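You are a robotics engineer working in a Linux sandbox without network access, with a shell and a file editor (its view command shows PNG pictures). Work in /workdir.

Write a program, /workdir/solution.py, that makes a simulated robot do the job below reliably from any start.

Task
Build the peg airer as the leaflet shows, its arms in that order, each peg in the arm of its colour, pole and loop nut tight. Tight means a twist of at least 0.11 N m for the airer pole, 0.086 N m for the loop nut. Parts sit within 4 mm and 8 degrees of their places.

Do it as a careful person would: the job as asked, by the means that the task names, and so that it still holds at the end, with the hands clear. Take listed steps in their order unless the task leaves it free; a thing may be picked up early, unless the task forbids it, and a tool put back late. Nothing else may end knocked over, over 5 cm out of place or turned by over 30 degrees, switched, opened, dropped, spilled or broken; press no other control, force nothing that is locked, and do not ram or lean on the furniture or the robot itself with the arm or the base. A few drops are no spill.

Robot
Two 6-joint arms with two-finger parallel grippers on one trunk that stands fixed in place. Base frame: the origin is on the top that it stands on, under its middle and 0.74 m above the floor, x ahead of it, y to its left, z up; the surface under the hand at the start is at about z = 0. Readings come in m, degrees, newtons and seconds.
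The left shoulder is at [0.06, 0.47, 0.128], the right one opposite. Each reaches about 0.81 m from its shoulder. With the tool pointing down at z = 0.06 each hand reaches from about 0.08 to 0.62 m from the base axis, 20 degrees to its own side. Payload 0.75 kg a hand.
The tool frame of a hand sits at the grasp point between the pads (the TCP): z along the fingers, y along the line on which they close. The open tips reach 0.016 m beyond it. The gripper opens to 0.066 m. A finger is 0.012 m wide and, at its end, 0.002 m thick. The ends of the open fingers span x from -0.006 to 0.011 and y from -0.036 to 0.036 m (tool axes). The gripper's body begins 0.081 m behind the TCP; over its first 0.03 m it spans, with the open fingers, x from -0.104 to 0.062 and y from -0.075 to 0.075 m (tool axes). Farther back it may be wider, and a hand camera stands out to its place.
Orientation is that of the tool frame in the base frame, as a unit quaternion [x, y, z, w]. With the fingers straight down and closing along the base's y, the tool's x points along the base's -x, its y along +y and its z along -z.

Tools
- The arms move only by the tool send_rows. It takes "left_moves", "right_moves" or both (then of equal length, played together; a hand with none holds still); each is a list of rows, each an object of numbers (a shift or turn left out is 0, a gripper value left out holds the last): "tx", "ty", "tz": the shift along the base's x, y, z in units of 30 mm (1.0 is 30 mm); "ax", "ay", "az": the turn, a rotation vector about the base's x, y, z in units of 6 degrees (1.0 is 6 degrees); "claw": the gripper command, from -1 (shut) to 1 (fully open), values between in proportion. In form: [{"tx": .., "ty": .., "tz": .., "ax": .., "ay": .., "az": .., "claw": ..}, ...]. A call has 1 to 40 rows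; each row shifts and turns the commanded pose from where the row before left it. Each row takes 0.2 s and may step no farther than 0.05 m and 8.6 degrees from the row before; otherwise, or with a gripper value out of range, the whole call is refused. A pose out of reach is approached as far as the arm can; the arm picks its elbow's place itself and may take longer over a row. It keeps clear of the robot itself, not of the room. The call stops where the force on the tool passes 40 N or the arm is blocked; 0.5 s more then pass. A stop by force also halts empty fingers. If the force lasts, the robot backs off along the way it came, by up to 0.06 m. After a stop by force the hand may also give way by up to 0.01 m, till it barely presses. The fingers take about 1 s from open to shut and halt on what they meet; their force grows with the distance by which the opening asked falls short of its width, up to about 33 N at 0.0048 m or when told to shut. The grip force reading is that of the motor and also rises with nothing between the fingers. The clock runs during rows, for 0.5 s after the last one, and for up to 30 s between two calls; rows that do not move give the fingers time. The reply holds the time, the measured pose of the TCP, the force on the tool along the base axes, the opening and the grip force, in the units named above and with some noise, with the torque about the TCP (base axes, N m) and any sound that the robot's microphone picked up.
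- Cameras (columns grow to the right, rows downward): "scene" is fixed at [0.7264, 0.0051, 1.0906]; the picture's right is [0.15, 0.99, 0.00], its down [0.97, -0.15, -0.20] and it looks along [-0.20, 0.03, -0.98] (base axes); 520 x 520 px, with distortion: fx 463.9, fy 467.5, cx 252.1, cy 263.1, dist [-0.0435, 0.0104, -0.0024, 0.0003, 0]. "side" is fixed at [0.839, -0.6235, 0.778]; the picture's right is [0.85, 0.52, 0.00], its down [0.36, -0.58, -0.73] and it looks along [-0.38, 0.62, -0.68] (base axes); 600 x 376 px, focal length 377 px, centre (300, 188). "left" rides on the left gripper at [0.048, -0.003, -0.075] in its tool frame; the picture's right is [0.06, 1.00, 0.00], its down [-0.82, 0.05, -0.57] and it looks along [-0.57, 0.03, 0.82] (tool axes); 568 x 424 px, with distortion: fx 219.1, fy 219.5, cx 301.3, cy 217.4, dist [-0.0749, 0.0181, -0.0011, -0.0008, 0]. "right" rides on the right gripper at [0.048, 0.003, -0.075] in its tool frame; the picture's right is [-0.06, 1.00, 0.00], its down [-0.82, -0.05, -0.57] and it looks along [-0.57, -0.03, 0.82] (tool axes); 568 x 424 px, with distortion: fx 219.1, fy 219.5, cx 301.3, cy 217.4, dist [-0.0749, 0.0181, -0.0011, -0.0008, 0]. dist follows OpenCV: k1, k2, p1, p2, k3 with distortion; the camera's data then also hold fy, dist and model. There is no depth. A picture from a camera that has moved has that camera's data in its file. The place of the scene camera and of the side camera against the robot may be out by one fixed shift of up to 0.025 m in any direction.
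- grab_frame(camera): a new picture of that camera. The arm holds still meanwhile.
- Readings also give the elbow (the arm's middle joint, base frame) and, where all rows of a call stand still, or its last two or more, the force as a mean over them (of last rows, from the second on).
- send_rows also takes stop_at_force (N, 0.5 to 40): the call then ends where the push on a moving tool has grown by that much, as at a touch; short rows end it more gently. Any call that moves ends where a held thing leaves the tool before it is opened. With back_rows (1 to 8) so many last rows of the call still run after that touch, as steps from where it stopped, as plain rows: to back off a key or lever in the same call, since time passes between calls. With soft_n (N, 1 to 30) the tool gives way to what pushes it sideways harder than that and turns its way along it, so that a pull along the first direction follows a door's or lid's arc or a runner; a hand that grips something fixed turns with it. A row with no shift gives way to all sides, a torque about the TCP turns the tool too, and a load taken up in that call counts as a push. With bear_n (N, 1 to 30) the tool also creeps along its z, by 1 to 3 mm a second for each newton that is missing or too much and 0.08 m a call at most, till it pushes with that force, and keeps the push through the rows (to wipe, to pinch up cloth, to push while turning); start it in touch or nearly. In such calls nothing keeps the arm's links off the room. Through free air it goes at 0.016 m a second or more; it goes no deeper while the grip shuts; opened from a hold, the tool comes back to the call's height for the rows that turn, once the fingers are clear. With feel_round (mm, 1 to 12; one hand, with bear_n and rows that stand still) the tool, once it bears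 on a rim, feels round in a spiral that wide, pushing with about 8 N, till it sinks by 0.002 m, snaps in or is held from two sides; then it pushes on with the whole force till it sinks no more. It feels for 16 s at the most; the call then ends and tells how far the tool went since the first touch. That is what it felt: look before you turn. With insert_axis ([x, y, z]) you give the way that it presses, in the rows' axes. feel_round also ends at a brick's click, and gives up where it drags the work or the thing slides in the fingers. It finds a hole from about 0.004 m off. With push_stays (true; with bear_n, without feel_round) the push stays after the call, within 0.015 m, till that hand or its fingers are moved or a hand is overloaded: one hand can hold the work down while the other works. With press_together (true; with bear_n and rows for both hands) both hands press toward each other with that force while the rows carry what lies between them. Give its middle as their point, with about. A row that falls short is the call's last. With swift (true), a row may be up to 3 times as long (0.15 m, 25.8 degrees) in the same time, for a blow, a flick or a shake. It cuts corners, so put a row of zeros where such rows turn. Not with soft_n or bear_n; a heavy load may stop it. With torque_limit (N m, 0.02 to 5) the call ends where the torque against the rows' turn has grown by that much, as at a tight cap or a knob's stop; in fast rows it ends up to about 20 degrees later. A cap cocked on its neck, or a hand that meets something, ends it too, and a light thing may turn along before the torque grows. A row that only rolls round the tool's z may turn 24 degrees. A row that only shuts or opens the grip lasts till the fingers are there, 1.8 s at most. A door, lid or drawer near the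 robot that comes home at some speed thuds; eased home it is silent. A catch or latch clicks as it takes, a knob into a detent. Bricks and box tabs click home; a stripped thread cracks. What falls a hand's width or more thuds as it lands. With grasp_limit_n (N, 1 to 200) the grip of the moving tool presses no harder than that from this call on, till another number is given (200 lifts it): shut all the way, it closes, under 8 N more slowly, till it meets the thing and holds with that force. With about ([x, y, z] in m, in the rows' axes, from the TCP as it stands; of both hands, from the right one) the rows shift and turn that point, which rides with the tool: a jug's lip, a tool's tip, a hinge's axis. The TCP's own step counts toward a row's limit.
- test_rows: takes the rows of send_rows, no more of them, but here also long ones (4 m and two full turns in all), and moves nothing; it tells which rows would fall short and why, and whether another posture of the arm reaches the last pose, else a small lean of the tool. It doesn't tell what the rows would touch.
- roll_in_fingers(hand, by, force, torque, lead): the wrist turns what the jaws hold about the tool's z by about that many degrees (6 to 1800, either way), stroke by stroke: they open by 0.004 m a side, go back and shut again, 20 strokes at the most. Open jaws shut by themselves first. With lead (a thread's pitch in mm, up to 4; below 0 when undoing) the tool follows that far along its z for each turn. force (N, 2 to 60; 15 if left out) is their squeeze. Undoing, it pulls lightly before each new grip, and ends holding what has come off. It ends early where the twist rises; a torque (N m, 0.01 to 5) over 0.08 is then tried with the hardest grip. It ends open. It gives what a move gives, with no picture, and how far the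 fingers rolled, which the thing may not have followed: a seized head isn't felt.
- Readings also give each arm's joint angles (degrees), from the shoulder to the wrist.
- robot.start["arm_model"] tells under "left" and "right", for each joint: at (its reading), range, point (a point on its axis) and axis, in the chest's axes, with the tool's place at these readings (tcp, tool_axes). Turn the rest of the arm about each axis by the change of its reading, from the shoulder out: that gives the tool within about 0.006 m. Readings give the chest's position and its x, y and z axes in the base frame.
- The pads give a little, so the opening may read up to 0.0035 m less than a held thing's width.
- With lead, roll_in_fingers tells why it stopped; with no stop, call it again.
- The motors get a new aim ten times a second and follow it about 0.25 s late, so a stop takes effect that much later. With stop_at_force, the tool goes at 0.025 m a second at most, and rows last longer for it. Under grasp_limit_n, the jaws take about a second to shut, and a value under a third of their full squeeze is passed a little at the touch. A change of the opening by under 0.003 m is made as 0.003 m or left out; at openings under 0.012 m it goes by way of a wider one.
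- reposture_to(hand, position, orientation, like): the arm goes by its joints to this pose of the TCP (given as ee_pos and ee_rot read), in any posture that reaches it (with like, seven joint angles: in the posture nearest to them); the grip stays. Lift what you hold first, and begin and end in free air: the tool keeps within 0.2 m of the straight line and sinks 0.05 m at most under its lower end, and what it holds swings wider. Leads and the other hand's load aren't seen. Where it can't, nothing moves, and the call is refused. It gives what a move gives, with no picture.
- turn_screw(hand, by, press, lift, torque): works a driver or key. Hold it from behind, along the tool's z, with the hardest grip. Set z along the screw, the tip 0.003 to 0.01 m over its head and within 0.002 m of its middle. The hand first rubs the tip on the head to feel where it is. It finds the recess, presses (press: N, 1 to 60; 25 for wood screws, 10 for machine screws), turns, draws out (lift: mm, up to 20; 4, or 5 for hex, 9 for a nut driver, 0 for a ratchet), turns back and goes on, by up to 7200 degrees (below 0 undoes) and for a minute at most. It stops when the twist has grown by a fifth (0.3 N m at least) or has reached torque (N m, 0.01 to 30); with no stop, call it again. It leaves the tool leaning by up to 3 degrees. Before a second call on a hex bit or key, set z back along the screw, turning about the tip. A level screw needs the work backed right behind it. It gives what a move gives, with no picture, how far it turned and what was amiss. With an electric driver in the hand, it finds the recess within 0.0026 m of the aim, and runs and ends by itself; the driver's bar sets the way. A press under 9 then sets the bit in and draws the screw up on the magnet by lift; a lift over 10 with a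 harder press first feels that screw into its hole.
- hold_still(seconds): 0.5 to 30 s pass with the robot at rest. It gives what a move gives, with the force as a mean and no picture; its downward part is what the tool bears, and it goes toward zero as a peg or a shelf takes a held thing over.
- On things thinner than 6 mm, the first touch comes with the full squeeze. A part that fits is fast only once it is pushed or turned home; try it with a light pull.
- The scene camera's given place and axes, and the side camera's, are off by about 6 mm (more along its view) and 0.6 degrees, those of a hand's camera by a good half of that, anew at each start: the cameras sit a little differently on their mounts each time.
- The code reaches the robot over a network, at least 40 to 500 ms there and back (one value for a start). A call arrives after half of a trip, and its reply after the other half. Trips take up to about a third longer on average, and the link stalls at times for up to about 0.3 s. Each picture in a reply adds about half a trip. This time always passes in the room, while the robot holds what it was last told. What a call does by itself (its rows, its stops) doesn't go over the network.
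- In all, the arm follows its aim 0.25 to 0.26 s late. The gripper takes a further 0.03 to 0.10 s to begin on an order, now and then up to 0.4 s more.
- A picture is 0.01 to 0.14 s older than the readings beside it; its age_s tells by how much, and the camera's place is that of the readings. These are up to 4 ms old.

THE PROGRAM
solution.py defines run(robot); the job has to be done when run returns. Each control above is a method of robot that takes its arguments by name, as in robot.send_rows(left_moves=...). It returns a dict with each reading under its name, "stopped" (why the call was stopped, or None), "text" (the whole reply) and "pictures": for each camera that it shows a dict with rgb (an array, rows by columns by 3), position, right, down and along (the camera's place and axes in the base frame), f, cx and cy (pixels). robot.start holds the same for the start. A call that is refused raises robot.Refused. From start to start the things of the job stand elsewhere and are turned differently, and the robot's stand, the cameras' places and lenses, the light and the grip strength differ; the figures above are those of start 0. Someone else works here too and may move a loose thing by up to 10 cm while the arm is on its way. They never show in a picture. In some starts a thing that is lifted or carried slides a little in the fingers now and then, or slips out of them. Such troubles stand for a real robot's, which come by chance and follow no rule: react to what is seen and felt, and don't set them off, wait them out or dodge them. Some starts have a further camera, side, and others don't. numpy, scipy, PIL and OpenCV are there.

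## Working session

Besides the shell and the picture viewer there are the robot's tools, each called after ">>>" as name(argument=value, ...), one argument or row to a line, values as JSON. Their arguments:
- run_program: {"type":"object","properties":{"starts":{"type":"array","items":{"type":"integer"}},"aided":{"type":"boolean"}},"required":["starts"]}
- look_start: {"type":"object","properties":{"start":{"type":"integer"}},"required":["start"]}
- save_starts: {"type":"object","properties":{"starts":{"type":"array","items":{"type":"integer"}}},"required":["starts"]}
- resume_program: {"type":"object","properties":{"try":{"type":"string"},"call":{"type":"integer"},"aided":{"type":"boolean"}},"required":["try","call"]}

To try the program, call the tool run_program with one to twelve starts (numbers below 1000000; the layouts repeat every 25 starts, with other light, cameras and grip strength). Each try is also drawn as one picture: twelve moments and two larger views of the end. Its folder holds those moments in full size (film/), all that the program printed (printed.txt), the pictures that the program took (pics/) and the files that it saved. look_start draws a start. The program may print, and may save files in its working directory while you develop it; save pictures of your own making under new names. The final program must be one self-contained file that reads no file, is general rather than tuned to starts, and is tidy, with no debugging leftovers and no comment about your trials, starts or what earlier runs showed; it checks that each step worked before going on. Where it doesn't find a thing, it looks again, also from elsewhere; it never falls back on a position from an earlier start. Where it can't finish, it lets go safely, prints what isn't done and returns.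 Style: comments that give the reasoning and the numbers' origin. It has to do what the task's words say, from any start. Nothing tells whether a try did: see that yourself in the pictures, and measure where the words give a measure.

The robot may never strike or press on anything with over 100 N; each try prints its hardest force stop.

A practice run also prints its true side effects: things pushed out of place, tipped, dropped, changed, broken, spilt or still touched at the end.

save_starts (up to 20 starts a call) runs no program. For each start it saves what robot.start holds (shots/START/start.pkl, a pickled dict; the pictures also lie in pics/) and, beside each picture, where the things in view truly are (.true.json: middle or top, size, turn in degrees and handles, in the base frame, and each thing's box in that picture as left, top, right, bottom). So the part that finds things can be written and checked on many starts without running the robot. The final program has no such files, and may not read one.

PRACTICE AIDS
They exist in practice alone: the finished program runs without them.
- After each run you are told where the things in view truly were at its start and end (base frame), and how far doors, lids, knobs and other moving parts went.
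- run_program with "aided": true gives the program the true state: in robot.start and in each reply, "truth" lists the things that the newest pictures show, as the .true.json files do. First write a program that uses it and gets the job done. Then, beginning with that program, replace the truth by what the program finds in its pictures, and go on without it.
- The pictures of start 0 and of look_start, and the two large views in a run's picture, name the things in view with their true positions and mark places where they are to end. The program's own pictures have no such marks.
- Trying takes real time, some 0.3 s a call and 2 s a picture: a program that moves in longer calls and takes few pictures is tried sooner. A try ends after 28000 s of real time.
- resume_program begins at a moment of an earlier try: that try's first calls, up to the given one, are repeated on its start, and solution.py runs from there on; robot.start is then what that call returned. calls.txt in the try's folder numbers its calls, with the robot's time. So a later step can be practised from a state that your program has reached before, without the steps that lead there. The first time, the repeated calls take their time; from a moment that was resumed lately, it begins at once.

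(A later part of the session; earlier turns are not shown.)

```bash
cd /workdir && cat src/b_view.py src/c_calib.py
```

```text
# ---------------------------------------------------------------- pictures

# Corners of one finger in mm: the tool's x, the distance from the pad's face, the tool's z.
BLADE = np.array([(8, 0.5, 16.5), (8, 3, 16.5), (-1, 0.5, 16), (-1, 3, 16), (20, 7, -37), (20, 22, -37),
                  (-28, 7, -54), (-28, 22, -54), (-25, 8, -70), (20, 8, -70)]) * MM
KNUCKLE = np.array([(x, y, z) for x, z in ((12, -33), (20, -37), (23, -44), (22, -70), (0, -70)) for y in (8, 33)]) * MM


def fingers(corners, width):
    return [(corners + Y * width / 2) * [1, side, 1] for side in (1, -1)]


class View:
    def __init__(self, arm, picture):
        self.arm, self.rgb, self.width = arm, np.ascontiguousarray(picture['rgb']), arm.width
        self.focal = np.array([picture['f'], picture.get('fy', picture['f'])])
        self.centre = np.array([picture['cx'], picture['cy']])
        self.lens = np.array(picture.get('dist', np.zeros(5)), float)
        u, _, v = np.linalg.svd(np.c_[picture['right'], picture['down'], picture['along']])
        given = frame(picture['position'], u @ v)
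        before = arm.nominal(arm.q)
        if arm.mount is None:
            arm.mount = inv(before) @ given
        crept = untwist(inv(before) @ given @ inv(arm.mount))
        self.q = arm.q + arm.joint_step(before[:3, :3] @ crept[:3], before[:3, :3] @ crept[3:])
        self.place()
        dark = self.rgb[(self.clear == 0) & (self.rgb.max(2) < 110) & (self.rgb.max(2) > 20)].mean(0)
        self.gain = np.float32((dark.mean() * np.array([1.04, 1, 0.98]) / dark) ** 0.85)
        self.smooth = cv2.GaussianBlur(self.rgb, (0, 0), 0.6)

    def colours(self, uv):
        return sample(self.smooth, uv) * self.gain

    def shows(self, uv):
        return sample(self.clear, uv) > 0

    def place(self):
        self.T = self.arm.camera(self.q)
        hidden = np.zeros(self.rgb.shape[:2], np.uint8)
        for corners in fingers(BLADE, self.width) + fingers(KNUCKLE, self.width):
            C = apply(inv(self.T) @ self.arm.tool(self.q), corners)
            C = C[cv2.convexHull(np.float32(C[:, :2] / C[:, 2:]), returnPoints=False).ravel()]
            outline = np.linspace(C, np.roll(C, -1, 0), 8, axis=1).reshape(-1, 3)
            cv2.fillPoly(hidden, [np.int32(self.pixels(outline))], 1)
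        hidden[0] = hidden[-8:] = hidden[:, 0] = hidden[:, -1] = 1
        self.clear = 1 - cv2.dilate(hidden, np.ones((7, 7)))

    def pixels(self, C):
        x, y = np.moveaxis(C[..., :2] / np.maximum(C[..., 2:], MM), -1, 0)
        k1, k2, p1, p2, k3 = self.lens
        r = np.minimum(x * x + y * y, 5)
        g = 1 + r * (k1 + r * (k2 + r * k3)) + np.clip(2 * (p1 * y + p2 * x), -0.1, 0.1)
        return np.stack([x * g + p2 * r, y * g + p1 * r], -1) * self.focal + self.centre

    def project(self, P):
        return self.pixels(apply(inv(self.T), P))

    def rays(self, uv):
        K = np.array([[self.focal[0], 0, self.centre[0]], [0, self.focal[1], self.centre[1]], [0, 0, 1]])
        flat = cv2.undistortPointsIter(np.reshape(uv, (-1, 1, 2)).astype(float), K, self.lens, None, None, (1, 20, 0))
        return unit(np.c_[flat[:, 0], np.ones(len(flat))])


def sample(image, uv):
    shape = uv.shape[:-1] + image.shape[2:]
    if not uv.size:
        return np.zeros(shape)
    return cv2.remap(image, np.float32(np.clip(uv, -9, 9999)).reshape(len(uv), -1, 2), None, cv2.INTER_LINEAR).reshape(shape)


COLOURS = ('red', 'yellow', 'green', 'blue', 'pink')
# hue, how strictly it is held to, and the saturations between which a pixel comes to count
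HUES = {'red': (0, 4, 0.04, 0.16), 'yellow': (87, 1.2, 0.045, 0.12), 'green': (140, 1.5, 0.02, 0.09),
        'blue': (237, 1.5, 0.085, 0.15), 'pink': (-38, 0.7, 0.002, 0.03), 'slate': (228, 1.2, 0.018, 0.055)}


def likeness(colour, rgb, graded=False):
    r, g, b = np.moveaxis(rgb + 6, -1, 0)
    u, v = (r - g) / (r + g + b), (g - b) / (r + g + b)
    if colour == 'white':
        return np.maximum(1 + 1.5 * np.log(np.minimum(r, b) / 255) - 4 * np.hypot(u, v), -1)
    if colour == 'grey':
        like = 1.4 - np.hypot(u + 0.012, v + 0.02) / 0.06
        return like if graded else np.clip(like, 0, 1)
    hue, strict, none, full = HUES[colour]
    c, s = float(np.cos(hue * DEG)), float(np.sin(hue * DEG))
    tint = c * u + s * v - strict * abs(c * v - s * u)
    if graded:
        return np.maximum(tint, 0) / full * (r + g + b) / 500
    like = np.clip((tint - none) / (full - none), 0, 1)
    deeper = {'pink': 'red', 'slate': 'blue'}.get(colour)
    return like * (1 - likeness(deeper, rgb)) if deeper else like


# ---------------------------------------------------------------- self-calibration

CAL_SPREAD = np.r_[np.full(3, 5 * MM), np.array([0.5, 0.5, 1, 1, 1, 3, 2, 3]) * DEG, np.full(3, 4 * MM), np.full(3, 0.35 * DEG)]


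def bare_wood(view):
    r, g, b = np.moveaxis(np.log(cv2.blur(view.rgb, (3, 3)) * view.gain + 1), 2, 0)
    return cv2.erode(np.uint8((abs(g - b - 0.22) < 0.13) & (abs(r - g - 0.11) < 0.14)) & view.clear, np.ones((9, 9)))


def matched_rays(views):
    sift, found = cv2.SIFT_create(1200, contrastThreshold=0.012), []
    for view in views:
        points, marks = sift.detectAndCompute(cv2.cvtColor(view.rgb, cv2.COLOR_RGB2GRAY), view.clear)
        uv = np.array([p.pt for p in points]) - 0.25
        found.append((view.rays(uv), np.sqrt(marks / marks.sum(1, keepdims=True)), sample(bare_wood(view), uv) > 0))
    which, rays, wooden = [], [], []
    for i, j in itertools.combinations(range(len(views)), 2):
        gap = 1 - found[i][1] @ found[j][1].T
        best, nearest = gap.argmin(1), np.partition(gap, 1, axis=1)
        sure = (nearest[:, 0] < 0.6 * nearest[:, 1]) & (gap.argmin(0)[best] == np.arange(len(best)))
        which += [(i, j)] * sure.sum()
        rays.append(np.stack([found[i][0][sure], found[j][0][best[sure]]], 1))
        wooden.append(found[i][2][sure] & found[j][2][best[sure]])
    return np.array(which), np.concatenate(rays), np.concatenate(wooden)


def calibrate(arms, views, M=None):
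    which, rays, wooden = M or matched_rays(views)
    spread = np.tile(CAL_SPREAD, 2)

    def meet(x):
        cal = dict(zip(arms, (x * spread).reshape(2, -1)))
        T = np.array([view.arm.camera(view.q, cal[view.arm]) for view in views])
        a, b = np.einsum('nkij,nkj->kni', T[which, :3, :3], rays)
        start, end = T[which.T, :3, 3]
        base = end - start
        skew = np.sum(base * np.cross(a, b), 1) / np.hypot(norm(np.cross(base, a)), norm(np.cross(base, b)))
        on_top = start + a * (start[:, 2] / np.maximum(-a[:, 2], 0.1))[:, None]
        off_top = np.sum(unit(on_top - end) * unit(np.cross(b, np.cross(base, b))), 1) / np.sqrt(2)
        across = np.cross(a, b)
        depth = np.sum(np.cross(base, b) * across, 1) / np.maximum(np.sum(across ** 2, 1), 1e-9)
        return np.r_[skew, off_top] * views[0].focal[0], start + a * depth[:, None], depth, norm(across)

    x = np.zeros(len(spread))
    for scale in (12, 8, 6, 4, 3, 2, 1.5, 1, 1, 1, 0.7, 0.7, 0.7, 0.5, 0.5, 0.5, 0.5, 0.5):
        miss, points, depth, parallax = meet(x)
        n = len(points)
        weight = (depth > 0.1) / (1 + (miss[:n] / scale / 2) ** 2) ** 2
        flat = np.zeros(n)
        if scale <= 1:
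            good = (weight > 0.5) & (parallax > 0.15) & (abs(points[:, 2]) < 0.03) & wooden
            normal, offset = main_plane(points[good], 0)
            flat = weight * good / (1 + ((points @ normal - offset) / (3 * MM)) ** 2) ** 2
        weight = np.r_[weight, flat]
        J = np.array([meet(x + step)[0] - miss for step in np.eye(len(x)) * 1e-3]).T / 1e-3
        x -= np.linalg.solve(J.T @ (J * weight[:, None]) + np.eye(len(x)) * (2*scale) ** 2, J.T @ (weight * miss) + x * (2*scale) ** 2)
    for arm, cal in zip(arms, (x * spread).reshape(2, -1)):
        arm.cal = cal
    for view in views:
        view.place()
    note('matches', n, (weight[:n] > 0.5).sum(), (flat > 0.3).sum(), np.median(abs(miss[:n])))
    return points[(weight[:n] > 0.5) & (parallax > 0.15)]


def main_plane(P, slope):
    """The plane (upward normal, offset) that most of the points lie in, of about that slope in degrees."""
    three = P[np.random.default_rng(0).integers(len(P), size=(400, 3))]
    normals = unit(np.cross(three[:, 1] - three[:, 0], three[:, 2] - three[:, 0]))
    near = abs(P @ normals.T - np.sum(normals * three[:, 0], 1)) < 2.5 * MM
    P = P[near[:, np.argmax(near.sum(0) * (abs(np.arccos(abs(normals[:, 2])) / DEG - slope) < 5))]]
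    normal = np.linalg.eigh(np.cov(P.T))[1][:, 0]
    normal *= np.sign(normal[2])
    return normal, normal @ P.mean(0)
```

```bash
cd /workdir && cat src/d_shapes.py
```

```text
# ---------------------------------------------------------------- shapes

def joined(pieces):
    """Pieces of outline as four arrays: points, tangents and the normals of the two faces that meet there."""
    return [np.concatenate(column) for column in zip(*[np.broadcast_arrays(*piece) for piece in pieces])]


def spaced(length, pitch=5 * MM):
    """Fractions along an edge, as a column, that keep off its corners."""
    n = int(np.clip(length / pitch, 3, 24))
    return np.arange(1, n + 1)[:, None] / (n + 1)


def circle(n):
    a = (np.arange(n) + 0.5) * 2 * np.pi / n
    return np.c_[np.cos(a), np.sin(a), np.zeros(n)]


class Round:
    """An upright cylinder, tube or cone; sizes in mm."""

    def __init__(self, radius, low, high, top=None, bore=0, x=0):
        self.radius, self.low, self.high, self.bore, self.middle = radius * MM, low * MM, high * MM, bore * MM, X * x * MM
        self.slope = 0 if top is None else (top - radius) / (high - low)

    def radius_at(self, z):
        return self.radius + self.slope * (z - self.low)

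    def distance(self, P):
        out, z = norm(P[..., :2] - self.middle[:2]), P[..., 2]
        d = np.maximum((out - self.radius_at(z)) / np.hypot(1, self.slope), np.maximum(self.low - z, z - self.high))
        return np.maximum(d, self.bore - out) if self.bore else d

    def edges(self, eye):
        U = circle(int(20 + 800 * self.radius))
        pieces = []
        for z, face in ((self.low, -Z), (self.high, Z)):
            pieces.append((self.middle + U * self.radius_at(z) + Z * z, np.cross(Z, U), unit(U - self.slope * Z), face))
            if self.bore:
                pieces.append((self.middle + U * self.bore + Z * z, np.cross(Z, U), -U, face))
        z = self.low + (self.high - self.low) * spaced(self.high - self.low)
        graze = np.arccos(np.clip(self.radius_at(eye[2]) / norm((eye - self.middle)[:2]), -1, 1)) / DEG
        for side in (1, -1):
            u = rz(bearing(eye - self.middle) + side * graze) @ X
            P = self.middle + u * self.radius_at(z) + Z * z
            normal, bend = unit(u - self.slope * Z), 0.02 * unit(eye - P)
            pieces.append((P, unit(Z + self.slope * u), normal + bend, normal - bend))
        return joined(pieces)


class Metal(Round):
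    """A round of bare metal, which has no colour to go by."""


class Block:
    def __init__(self, low, high, axes=np.eye(3)):
        self.middle, self.half, self.axes = np.add(high, low) * MM / 2, np.subtract(high, low) * MM / 2, axes

    def distance(self, P):
        return (abs(P @ self.axes - self.middle) - self.half).max(-1)

    def edges(self, eye):
        pieces = [(self.middle + self.half * (a * (2 * spaced(2 * a @ self.half) - 1) + i * b + j * c), a, i * b, j * c)
                  for a, b, c in ((X, Y, Z), (Y, Z, X), (Z, X, Y)) for i in (1, -1) for j in (1, -1)]
        return [column @ self.axes.T for column in joined(pieces)]


class Pocket(Block):
    def edges(self, eye):
        P, along, a, b = super().edges(eye)
        mouth = (a + b)[:, 2] > 0
        inward = Z - (a + b)[mouth]
        return P[mouth] - Z * MM, along[mouth], Z + 0.01 * inward, 0.01 * inward - Z


class Loop:
    def __init__(self, radius, wire, height):
        self.radius, self.wire, self.height = radius * MM, wire * MM, height * MM

    def distance(self, P):
        return np.hypot(np.hypot(P[..., 0], P[..., 2] - self.height) - self.radius, P[..., 1]) - self.wire

    def edges(self, eye):
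        U = circle(32)[:, [0, 2, 1]]
        core, along = U * self.radius + Z * self.height, np.cross(Y, U)
        sight = unit(eye - core)
        return joined([(core + self.wire * n, along, n + 0.1 * sight, n - 0.1 * sight)
                       for n in (unit(np.cross(along, sight)), unit(np.cross(sight, along)))])


def rim(x, y):
    return [Block((-a, b - 4, 0), (a, b, 7), rz(turn)) for a, b, turn in ((x, y, 0), (y, x, 90), (x, y, 180), (y, x, 270))]


SHAPES = {
    'foot': ([Round(68, 0, 10.7)], [Round(68, 10.7, 21, top=16), Round(4, 21, 32)]),
    'pole': ([Round(11, 0, 90.5), Metal(6, 90, 139), Metal(3.8, 139, 151.5)], []),
    'hub': ([Round(36, 0, 24)] + [Pocket((15.35, -5, -1), (29.3, 5, 25), rz(72 * k)) for k in range(5)],
            [Round(11.3, 24, 37)]),
    'arm': ([Block((-6.5, -6, 18), (115, 6, 32)), Block((-6.5, -4.5, 0), (6.5, 4.5, 18)),
             Round(14.6, 18, 32, bore=10.2, x=127.5)], []),
    'disc': ([Round(26, 0, 12, bore=6.5)], []),
    'nut': ([Round(13, 0, 14), Loop(14.6, 3.6, 31)], []),
    'peg': ([Round(13, 64.5, 75), Round(9.5, 50, 64.5), Round(4.3, 0, 50, top=7)], []),
    'parts tray': ([Block((-135, -120, 0), (135, 120, 4)), Block((-120, -110, 68), (-85, 110, 74))] + rim(135, 120),
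                   [Block((-120, y, 0), (-85, y + 6, 70)) for y in (-110, 104)]),
    'arm tray': ([Block((-135, -120, 0), (135, 120, 4))] + rim(135, 120),
                 [Block((-122, y, 0), (100, y + 8, 24)) for y in (-44, 36)]),
    'leaflet': ([Block((-210, 0, -8), (210, 303, 0))], []),
}


class Body:
    def __init__(self, kind, colour, T=None):
        self.kind, self.colour, self.T = kind, colour, T
        self.drawn, unseen = SHAPES[kind]
        self.solids = [solid for solid in self.drawn + unseen if not isinstance(solid, Pocket)]
        self.points = np.concatenate([solid.edges(X + Z)[0][::2] for solid in self.solids])

    def __str__(self):
        return f'{self.colour} {self.kind}'

    def distance(self, P):
        P = apply(inv(self.T), P)
        return np.min([solid.distance(P) for solid in self.solids], 0)

    def outline(self, view, others=()):
        """The points of the outline that the view can show, and the way out of the body at each."""
        eye, R = view.T[:3, 3], self.T[:3, :3]
        edges = [solid.edges(apply(inv(self.T), eye)) for solid in self.drawn]
        mouth, metal = [np.concatenate([np.full(len(e[0]), isinstance(s, sort)) for s, e in zip(self.drawn, edges)])
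                        for sort in (Pocket, Metal)]
        P, along, a, b = [column @ R.T for column in joined(edges)]
        P += self.T[:3, 3]
        sight = unit(eye - P)
        out = unit(np.cross(along, sight))
        out *= np.sign(np.sum(out * (a + b), 1))[:, None]
        keep = (np.sum(a * sight, 1) * np.sum(b * sight, 1) < 0) & view.shows(view.project(P))
        P, along, out, sight, mouth, metal = [column[keep] for column in (P, along, out, sight, mouth, metal)]
        beside = (P + 0.3 * MM * np.where(mouth[:, None], R[:, 2], out))[:, None]
        ray = sight[:, None] * (np.r_[0:4, 4:40:3, 40:160:6] * MM)[:, None]
        keep = (self.distance(beside + ray).min(1) > 0) & (mouth | (self.distance(beside - ray).min(1) > 0))
        for other in others:
            if other is not self and norm(other.T[:3, 3] - self.T[:3, 3]) < 0.25:
                keep &= other.distance(beside + ray[:, 4:]).min(1) > 0
        return P[keep], along[keep], out[keep], metal[keep]


FLOOR = 0


def edge_search(view, uv, normal, colour, metal, reach):
    steps = np.arange(-reach - 2, reach + 2.1, 0.5)
    line = uv[:, None] + normal[:, None] * steps[:, None]
    profile = np.mean([view.colours(line + k * normal[:, None, ::-1] * [-1, 1]) for k in (-1, 0, 1)], 0)
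    change = norm(profile[:, 2:] - profile[:, :-2])[:, 2:-2]
    like = likeness(colour, profile, graded=True)
    before, here, after, steps = change[:, :-2], change[:, 1:-1], change[:, 2:], steps[4:-4]
    worth = (here >= before) * (here > after) * here / (here + 10) * np.clip(like[:, :-8] - like[:, 8:] + FLOOR, 0.5 * metal[:, None], 1 - 0.5 * metal[:, None])
    pick = np.arange(len(uv)), (worth * np.exp(-0.5 * (steps / reach) ** 2)).argmax(1)
    bulge = np.maximum(2 * here - before - after, 1e-6)
    return steps[pick[1]] + 0.25 * np.clip((after - before) / bulge, -1, 1)[pick], worth[pick]


def fit(body, views, spread, others=(), pivot=None, reaches=(8, 5, 3, 2)):
    start = body.T
    pivot = frame(start[:3, 3]) if pivot is None else pivot
    spread = np.array(spread) * np.repeat([MM, DEG], 3)
    x = np.zeros(6)
    for reach in reaches:
        rows, misses, worths = [np.zeros((0, 6))], [[]], [[]]
        for view in views:
            P, along, out, metal = body.outline(view, others)
            if len(P) < 5:
                continue
            uv = view.project(P)
            slope = (view.project(P[:, None] + np.eye(3) * 1e-4) - uv[:, None]) / 1e-4
            normal = unit(np.einsum('ni,nij->nj', along, slope))[:, ::-1] * [-1, 1]
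            pull = np.einsum('nij,nj->ni', slope, normal)
            side = np.sign(np.sum(pull * out, 1))[:, None]
            miss, worth = edge_search(view, uv, normal * side, body.colour, metal, reach)
            rows.append(side * np.c_[pull @ pivot[:3, :3], np.cross(P - pivot[:3, 3], pull) @ pivot[:3, :3]] * spread)
            misses.append(miss), worths.append(worth)
        J, miss, worth = np.concatenate(rows), np.concatenate(misses), np.concatenate(worths)
        step = np.zeros(6)
        for _ in range(5):
            weight = worth / (1 + ((miss - J @ step) / (reach / 4)) ** 2)
            step = np.linalg.solve(J.T @ (J * weight[:, None]) + 2*np.eye(6), J.T @ (weight * miss) - 2*x)
        x += step
        body.T = pivot @ twist(x * spread) @ inv(pivot) @ start
    return np.sum((abs(miss - J @ step) < 1.2) & (worth > 0.08)) / (len(miss) + 5), len(miss)
```

```bash
cd /workdir && cat src/e_find.py
```

```text
# ---------------------------------------------------------------- finding things

CELL = 3 * MM
# How each thing can rest: its pose, the turns about the vertical worth trying, and how far it may tilt (degrees).
RESTS = {
    'foot': [(frame(), [0], 0)],
    'pole': [(frame(Z * 4 * MM), [0], 0.3)],
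    'hub': [(frame(Z * 4 * MM), range(0, 72, 9), 0.3)],
    'disc': [(frame(Z * 4 * MM), [0], 0.3)],
    'nut': [(frame(Z * 4 * MM), range(0, 180, 20), 0.3)],
    'arm': [(frame(Z * 6 * MM), range(0, 360, 6), 0.5), (frame(Z * MM, ry(7.5)), range(0, 360, 6), 3)],
    'peg': [(frame(), [0], 0.5), (frame(Z * 8 * MM, ry(85)), range(0, 360, 15), 8)],
    'parts tray': [(frame(), range(-90, 90, 5), 0), (frame(), range(90, 270, 5), 0)],
    'arm tray': [(frame(), range(-90, 90, 5), 0)],
}


def layers(body, views, others, ground):
    """A function of height: how much of the body's colour the views agree on, over each ground cell."""
    images = []
    for view in views:
        clear = np.float32(view.clear)
        for other in others:
            if other is not body and (other.colour == body.colour or other.kind == 'leaflet'):
                C = apply(inv(view.T), other.outline(view)[0])
                C = C[C[:, 2] > 0.03]
                if len(C) > 2:
                    cv2.fillConvexPoly(clear, cv2.convexHull(np.int32(view.pixels(C))), 0)
        images.append(np.dstack([likeness(body.colour, view.smooth * view.gain) * clear, clear]))

    @functools.cache
    def layer(height):
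        total = np.full(ground.shape[:2] + (2,), [0, 0.15])
        for view, image in zip(views, images):
            C = apply(inv(view.T), ground + Z * height)
            total += sample(image, view.pixels(C)) * ((C[..., 2] > 0.03) / (1 + (norm(C) / 0.4) ** 6))[..., None]
        return np.float32(total[..., 0] / total[..., 1])
    return layer


def slices(body, pose):
    """Level slices through a resting body as matched filters: positive in it, negative in a band round it."""
    extent = apply(pose, np.concatenate([solid.edges(X + Z)[0] for solid in body.drawn]))
    n = int(norm(extent[:, :2]).max() / CELL) + 5
    heights = np.arange(2 * MM, extent[:, 2].max(), 7 * MM)
    z, x, y = np.meshgrid(heights, *[np.arange(-n, n + 1) * CELL] * 2, indexing='ij')
    P = apply(inv(pose), np.stack([x, y, z], -1))
    inside = np.zeros(z.shape, np.float32)
    for solid in body.drawn:
        inside[solid.distance(P) < 0] = not isinstance(solid, Pocket)
    grown = lambda cells: np.array([cv2.dilate(level, cv2.getStructuringElement(cv2.MORPH_ELLIPSE, (7, 7))) for level in cells])
    band = grown(inside) * (1 - np.maximum.accumulate(inside))
    inside *= grown(band)
    return [(h, level) for h, level in zip(heights, inside / inside.sum() - 0.8 * band / band.sum()) if level.any()], n


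def find(body, views, others, low, high):
    """Looks for the body between two corners of the table and gives it the best pose; returns its support."""
    x, y = np.meshgrid(np.arange(low[0], high[0], CELL), np.arange(low[1], high[1], CELL), indexing='ij')
    ground = np.dstack([x, y, 0 * x])
    layer = layers(body, views, others, ground)
    guesses = []
    for pose, turns, tilt in RESTS[body.kind]:
        filters, n = slices(body, pose)
        scores = np.array([sum(cv2.filter2D(layer(h), -1, cv2.warpAffine(level, cv2.getRotationMatrix2D((n, n), turn, 1), level.shape),
                                            borderType=cv2.BORDER_REPLICATE) for h, level in filters) for turn in turns])
        for _ in range(3):
            k, i, j = np.unravel_index(scores.argmax(), scores.shape)
            guesses.append((scores[k, i, j], frame(ground[i, j], rz(turns[k])) @ pose, tilt))
            scores[:, norm(ground - ground[i, j]) < 0.02] = -1
    top = max(guess[0] for guess in guesses)
    best, before = (0, 0, body.T), body.T
    for score, body.T, tilt in guesses:
        if score > max(0.6 * top, 0.05):
            near = sorted((view for view in views if len(body.outline(view, others)[0]) > 12),
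                          key=lambda view: norm(view.T[:3, 3] - body.T[:3, 3]))[:7]
            support = fit(body, near, (8, 8, 3 if tilt else 0, tilt, tilt, 8), others)[0]
            best = max(best, (support + 0.5 * score / top, support, body.T), key=lambda b: b[0])
            DBG.append((round(float(score), 2), round(float(support), 2)))
    body.T = best[2] if best[1] > 0.5 else before
    return best[1]


def read_leaflet(points, views):
    """The leaflet as a body, and the arms' colours in its figure from above, anticlockwise."""
    normal, offset = main_plane(points[(abs(points - [0.2, 0, 0.16]) < [0.2, 0.35, 0.13]).all(1)], 60)
    across = unit(np.cross(Z, normal))
    sheet = frame(X * offset / normal[0], np.c_[across, np.cross(normal, across), normal])
    x, y = np.meshgrid(np.arange(-350, 351), np.arange(110))
    pages, sharpness = [], []
    for view in views:
        C = apply(inv(view.T) @ sheet, np.dstack([x, y, 0 * x]) * MM)
        uv = view.pixels(C)
        seen = view.shows(uv) & (C[..., 2] > 0)
        page = np.float32(np.log(view.colours(uv) + 5))
        pages.append(page - cv2.blur(cv2.dilate(cv2.blur(page, (5, 5)), np.ones((41, 41))), (21, 21)))
        sharpness.append(seen * (view.T[:3, 3] @ normal - offset) / norm(C) ** 2)
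    page = np.median(np.take_along_axis(np.array(pages), np.argsort(sharpness, 0)[-3:, ..., None], 0), 0)
    x, y = np.meshgrid(*[np.arange(-39, 40)] * 2)
    out, turn = np.hypot(x, y), np.arctan2(y, x) / DEG + 90
    spokes = (abs(wrap(turn, 72)) * DEG * out < 3) & (abs(out - 29) < 9)
    match = cv2.matchTemplate(np.float32(-page.mean(2)), np.float32(spokes * 0.6 + (out < 16)), cv2.TM_CCOEFF_NORMED)
    _, score, _, (i, j) = cv2.minMaxLoc(match)
    inks = [page[j:j + 79, i:i + 79][spokes & (abs(wrap(turn - 72 * k)) < 36)].mean(0) for k in range(5)]
    hues = np.array([bearing([r - g, g - b]) for r, g, b in inks])
    order = min(itertools.permutations(COLOURS), key=lambda order: norm(wrap(hues - [HUES[c][0] for c in order])))
    note('leaflet', score, j, hues, order)
    if score < 0.6:
        return None, None
    return Body('leaflet', 'paper', sheet @ frame(X * (i + 39 - 350 - 133) * MM)), order
```

```bash
cd /workdir && cat src/f_plan.py
```

```text
# ---------------------------------------------------------------- planning

def skin(low, high):
    """Points at most 18 mm apart on the faces of a box that is given in mm."""
    P = np.array(list(itertools.product(*[np.linspace(a, b, (b - a) // 18 + 2) for a, b in zip(low, high)])))
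    return P[((P == low) | (P == high)).any(1)] * MM


HOUSING = np.concatenate([skin((-35, 24, -110), (30, 75, -62)), skin((-35, -75, -110), (30, -24, -62)),
                          skin((30, -25, -112), (62, 25, -72)), skin((-112, -28, -140), (30, 28, -81))])
FINGER = np.r_[np.linspace([(8, 0, 16), (8, 2.5, 16), (-1, 0, 16), (-1, 2.5, 16)],
                           [(20, 0, -37), (20, 22, -37), (-28, 0, -54), (-28, 22, -54)], 10).reshape(-1, 3) * MM, KNUCKLE]
PAD = np.array([3, 0, 9]) * MM

Grip = collections.namedtuple('Grip', 'pose width turns leans rise drawback', defaults=[0])
ALL_ROUND = range(0, 360, 12)
GRIPS = {
    'foot': [Grip(frame(Z * 31.5 * MM), 8 * MM, ALL_ROUND, range(-40, 41, 8), 0.05)],
    'pole': [Grip(frame(Z * 79 * MM), 22 * MM, ALL_ROUND, range(-120, 121, 10), 0.095)],
    'hub': [Grip(frame(Z * 33.5 * MM), 22 * MM, ALL_ROUND, range(-40, 41, 5), 0.05)],
    'arm': [Grip(frame(np.array([x, 0, 26]) * MM), 12 * MM, (0, 180), range(-42, 43, 4), 0.04, drawback)
            for x, drawback in ((13, 0), (44, 2))],
    'disc': [Grip(frame(Z * 10.5 * MM), 52 * MM, ALL_ROUND, range(-40, 41, 5), 0.05)],
    'nut': [Grip(frame(Z * 11 * MM), 26 * MM, (0, 180), range(-120, 121, 5), 0.07)],
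    'peg': [Grip(frame(Z * 70 * MM), 26 * MM, ALL_ROUND, range(-144, 145, 8), 0.08),
            Grip(frame(Z * 38 * MM), 12 * MM, ALL_ROUND, [*range(-144, -47, 8), *range(48, 145, 8)], 0.06, np.inf)],
}
PERIOD = {'foot': 360, 'pole': 12, 'hub': 72, 'arm': 360, 'disc': 12, 'nut': 12, 'peg': 12}
LIKED_LEAN = {'pole': (0, 10), 'hub': (5, 25), 'arm': (-18, 20), 'disc': (5, 25), 'nut': (0, 20), 'peg': (25, 45)}
Way = collections.namedtuple('Way', 'cost turn lean spare slanted grip')


def grasp(grip, turn, lean):
    """The tool's frame in the frame of the part."""
    return grip.pose @ frame(R=pointing(turn, lean)) @ frame(-PAD)


def cheapest(ways, then):
    return min([(way.cost + then[way.turn, way.lean], way) for way in ways], default=(np.inf, None))


def approach(arm, T, retreat, lenient=False):
    """Postures along a straight retreat from the tool frame T, or None where the arm cannot follow it."""
    path = []
    for share in (0, 0.2, 0.55, 1):
        q = arm.joints(shifted(T, retreat * share), 0.604 if lenient else 0.598)
        if q is None or q[4] < 15 - 5 * lenient or max(abs(q[[3, 5]])) > 160 + 8 * lenient or (path and max(abs(q - path[-1])) > 30):
            return None
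        path.append(q)
    return path


class Scene:
    def __init__(self):
        self.things = []

    def gaps(self, P, radius, skip=None):
        """The least gap of each set of spheres to the table and to each thing, up to 40 mm."""
        gaps = [(P[..., 2] - radius).min(-1)]
        for thing in self.things:
            if thing is not skip:
                corners = apply(thing.T, thing.points)
                near = np.all((P > corners.min(0) - 0.04 - radius[:, None]) & (P < corners.max(0) + 0.04 + radius[:, None]), -1)
                distance = np.ones(near.shape)
                distance[near] = thing.distance(P[near])
                gaps.append((distance - radius).min(-1))
        return np.minimum(np.stack(gaps, -1), 0.04)

    def arm_gaps(self, arm, path, width):
        hand = np.concatenate(fingers(FINGER, min(width, OPEN)) + [HOUSING])
        P = []
        for q in path:
            T, (shoulder, _, elbow, wrist, _, _) = arm.tool(q), arm.chain(q)[1]
            bends = [shoulder, shoulder + rz(q[0]) @ ry(q[1]) @ (UPPER_ARM * Z), elbow, wrist, apply(T, -0.14 * Z)]
            links = np.linspace(bends[:-1], bends[1:], 8).reshape(-1, 3)
            P.append(np.r_[apply(T, hand), links])
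        return self.gaps(np.array(P), np.repeat([0, 5 * MM, 40 * MM], [2 * len(FINGER), len(HOUSING), len(links)]), arm.load)

    def body_gaps(self, body, poses):
        return self.gaps(np.array([apply(T, body.points) for T in poses]), np.zeros(len(body.points)), body)

    def route(self, arm, goal):
        """A path by the joints to the goal, which lifts the shoulder on the way as far as it takes to pass clear."""
        t = np.linspace(0, 1, 41)[:, None]
        best = 0, None
        for lift, fold in itertools.product((0, 4, 8, 13, 20, 30, 40), (0, 0.8)):
            path = arm.q + (goal - arm.q) * (t - 0.9 * np.sin(2 * np.pi * t) / (2 * np.pi))
            path += np.sin(np.pi * t) * [0, -lift, fold * lift, 0, 0, 0]
            gaps = self.arm_gaps(arm, path, arm.width)
            if arm.load:
                gaps = np.minimum(gaps, self.body_gaps(arm.load, [arm.tool(q) @ arm.held for q in path]))
            needed = np.clip(np.minimum(gaps[0] + 0.08 * t, gaps[-1] + 0.08 * (1 - t)), MM, 0.025)
            room = np.min(1 + (gaps - needed)[2:-2] / np.maximum(needed[2:-2], 5 * MM))
            best = max(best, (room, path), key=lambda b: b[0])
            if room > 0.85:
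                break
        if best[1] is None:
            note('  route', arm.q, goal, gaps.min(0) / MM, gaps.argmin(0))
            raise Trouble(f'the {arm.name} arm has no clear way')
        return best[1]

    def costs(self, arm, tools, retreats, width, lenient=False):
        """How awkward each tool frame is to come to and leave; infinite where it cannot be done."""
        tips = np.concatenate(fingers(FINGER[:4], width))
        paths = [approach(arm, T, retreat, lenient) if T[2, 2] < -0.1 and apply(T, tips)[:, 2].min() > -MM else None
                 for T, retreat in zip(tools, retreats)]
        reached = [k for k, path in enumerate(paths) if path]
        costs = np.full(len(paths), np.inf)
        if reached:
            q = np.array([paths[k] for k in reached])
            gaps = self.arm_gaps(arm, q.reshape(-1, 6), width).reshape(len(q), 4, -1).min(1)
            strain = ((q[..., 3] / 200) ** 2 + (q[..., 5] / 250) ** 4 + (np.maximum(40 - q[..., [2, 4]], 0) ** 2).sum(-1) / 900).max(1)
            costs[reached] = np.where(gaps.min(1) > (-4 * MM if lenient else MM), strain + 3 * np.exp(-gaps / (6 * MM)).sum(1), np.inf)
        return costs

    def grasps(self, arm, body, grip, pose, spare, slanted=False):
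        """The cost of each grasp, by turn and lean, if the body stood in that pose."""
        tools = [pose @ grasp(grip, turn, lean) for turn in grip.turns for lean in grip.leans]
        before, body.T = body.T, pose
        costs = self.costs(arm, tools, [grip.rise * (-T[:3, 2] if slanted else Z) for T in tools], grip.width + 2 * spare)
        body.T = before
        return costs.reshape(-1, len(grip.leans))

    def lifts(self, body, retreat):
        gaps = self.body_gaps(body, [shifted(body.T, retreat * share) for share in np.linspace(0, 1, 6)])
        return np.all((gaps[0] < -2 * MM) | (gaps[1:] > -MM))

    def picks(self, arm, body, grip):
        """Each way to take the body up from where it is."""
        ways = []
        for spare, slanted in [(8 * MM, False), (4 * MM, False)] if self.lifts(body, grip.rise * Z) else [(6 * MM, True)]:
            costs = self.grasps(arm, body, grip, body.T, spare, slanted)
            ways += [Way(costs[i, j] + (spare < 5 * MM), i, j, spare, slanted, grip) for i, j in np.argwhere(costs < np.inf) if not slanted
                     or self.lifts(body, -grip.rise * (body.T @ grasp(grip, grip.turns[i], grip.leans[j]))[:3, 2])]
        return ways

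    def puts(self, arm, body, grip, pose, rise):
        """The cost of letting go in that pose, by the grasp's turn and lean; the body may be turned as it looks alike."""
        period = PERIOD[body.kind]
        turns = grip.turns if period == 360 else ALL_ROUND
        costs = self.grasps(arm, body, grip._replace(turns=turns, rise=rise), shifted(pose, 6 * MM * Z), 4 * MM)
        return np.array([costs[[(other - turn) % period == 0 for other in turns]].min(0) for turn in grip.turns])

    def free_holes(self, peg):
        holes = [self.rack.T @ frame(np.array([-103, 43 * k, 9.5]) * MM) for k in range(-2, 3)]
        return [T for T in holes if np.sum(self.body_gaps(peg, [T]) < 4 * MM) == 1]

    def free_places(self, body, arms):
        """Poses in which the body can lie on the table or a tray, the roomiest places first."""
        rest = RESTS[body.kind][-1][0]
        corners = apply(rest, body.points)
        rest = shifted(rest, -(corners.min(0) + corners.max(0)) / 2 * [1, 1, 0])
        patch = np.concatenate([circle(24) * r for r in np.linspace(0, np.ptp(corners, axis=0)[:2].max() / 2 + 0.012, 6)])
        P = np.array(list(itertools.product(np.arange(0.2, 0.7, 0.02), np.arange(-0.6, 0.6, 0.02), (0, 4 * MM))))
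        distance = lambda P: np.min([thing.distance(P) for thing in self.things if thing is not body], 0)
        on_table = self.table.find_simplex((P[:, None] + patch)[..., :2]).min(1) >= 0
        borne = (P[:, 2] == 0) | (distance(P[:, None] + patch - MM * Z).max(1) < 0)
        P = P[on_table & borne & (norm(P - self.reserved) > 0.2) & (distance(P[:, None] + np.r_[patch + MM * Z, patch + 0.015 * Z]).min(1) > 0)]
        worth = distance(P[:, None] + np.outer([0.09, 0.13], Z)).min(1)
        for arm in arms:
            worth -= 2 * (norm((P - arm.shoulder)[:, :2]) - 0.45) ** 2
        for _ in range(8):
            if len(P):
                best = P[worth.argmax()]
                yield [frame(best, rz(turn)) @ rest for turn in range(0, 360, 30)]
                P, worth = P[norm(P - best) > 0.06], worth[norm(P - best) > 0.06]

    def mounts(self, arm, body, goal, rise):
        """For each grip that will do for setting the body in, the cost by the grasp's turn and lean."""
        liked, within = LIKED_LEAN[body.kind]
        return [(grip, self.puts(arm, body, grip, goal, rise) + ((np.array(grip.leans) - liked) / within) ** 2 + grip.drawback)
                for grip in GRIPS[body.kind] if grip.drawback < np.inf]

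    def plan(self, arms, body, goal, rise, aside=False):
        """How to take the body so that the first arm can set it in at goal: (arm, way, where to put it down first)."""
        mounts = self.mounts(arms[0], body, goal, rise)
        if not aside:
            cost, way = min((cheapest(self.picks(arms[0], body, grip), then) for grip, then in mounts), key=lambda c: c[0])
            if cost < np.inf:
                note('  direct', body, cost, way.grip.leans[way.lean], way[3:5], way.grip.drawback)
                return arms[0], way, None
        for arm, grip in itertools.product(arms, GRIPS[body.kind]):
            ways = self.picks(arm, body, grip)
            racked = [self.free_holes(body)] if grip is GRIPS['peg'][0] else []
            best, enough = (np.inf, None, None), 11
            for stops in itertools.chain(racked, self.free_places(body, {arm, arms[0]})) if ways else ():
                for stop in stops:
                    then = self.mounts(arm, body, stop, rise)[0][1] if racked and stops is racked[0] else self.puts(arm, body, grip, stop, 0.04)
                    cost, way = cheapest(ways, then)
                    if cost < best[0]:
                        cost += min(np.min(self.grasps(arms[0], body, last, stop, 8 * MM) + then) for last, then in mounts)
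                        best = min(best, (cost, way, stop), key=lambda b: b[0])
                if best[0] < enough:
                    break
                enough += 0.5
            if best[0] < np.inf:
                note('  via', body, best[2][:3, 3], best[2][2, 2], best[0], grip.leans[best[1].lean])
                return arm, *best[1:]
        raise Trouble(f'the {body} cannot be grasped')

    def work_spot(self, arms, leaflet, trays):
        P = np.array(list(itertools.product(np.arange(0.3, 0.55, 3 * MM), np.arange(-0.1, 0.25, 3 * MM), [0])))
        rim = P[:, None] + circle(48) * 0.068 + 3 * MM * Z
        tips = P[:, None] + circle(48) * 0.155 + 0.083 * Z
        P = P[np.min([apply(inv(leaflet.T), tips)[..., 2]] + [tray.distance(rim) for tray in trays], (0, 2)) > 4 * MM]
        left, right = [norm((P - arm.shoulder)[:, :2]) for arm in arms]
        return P[np.argmin(right + 5 * np.maximum(left - 0.53, 0))]
```

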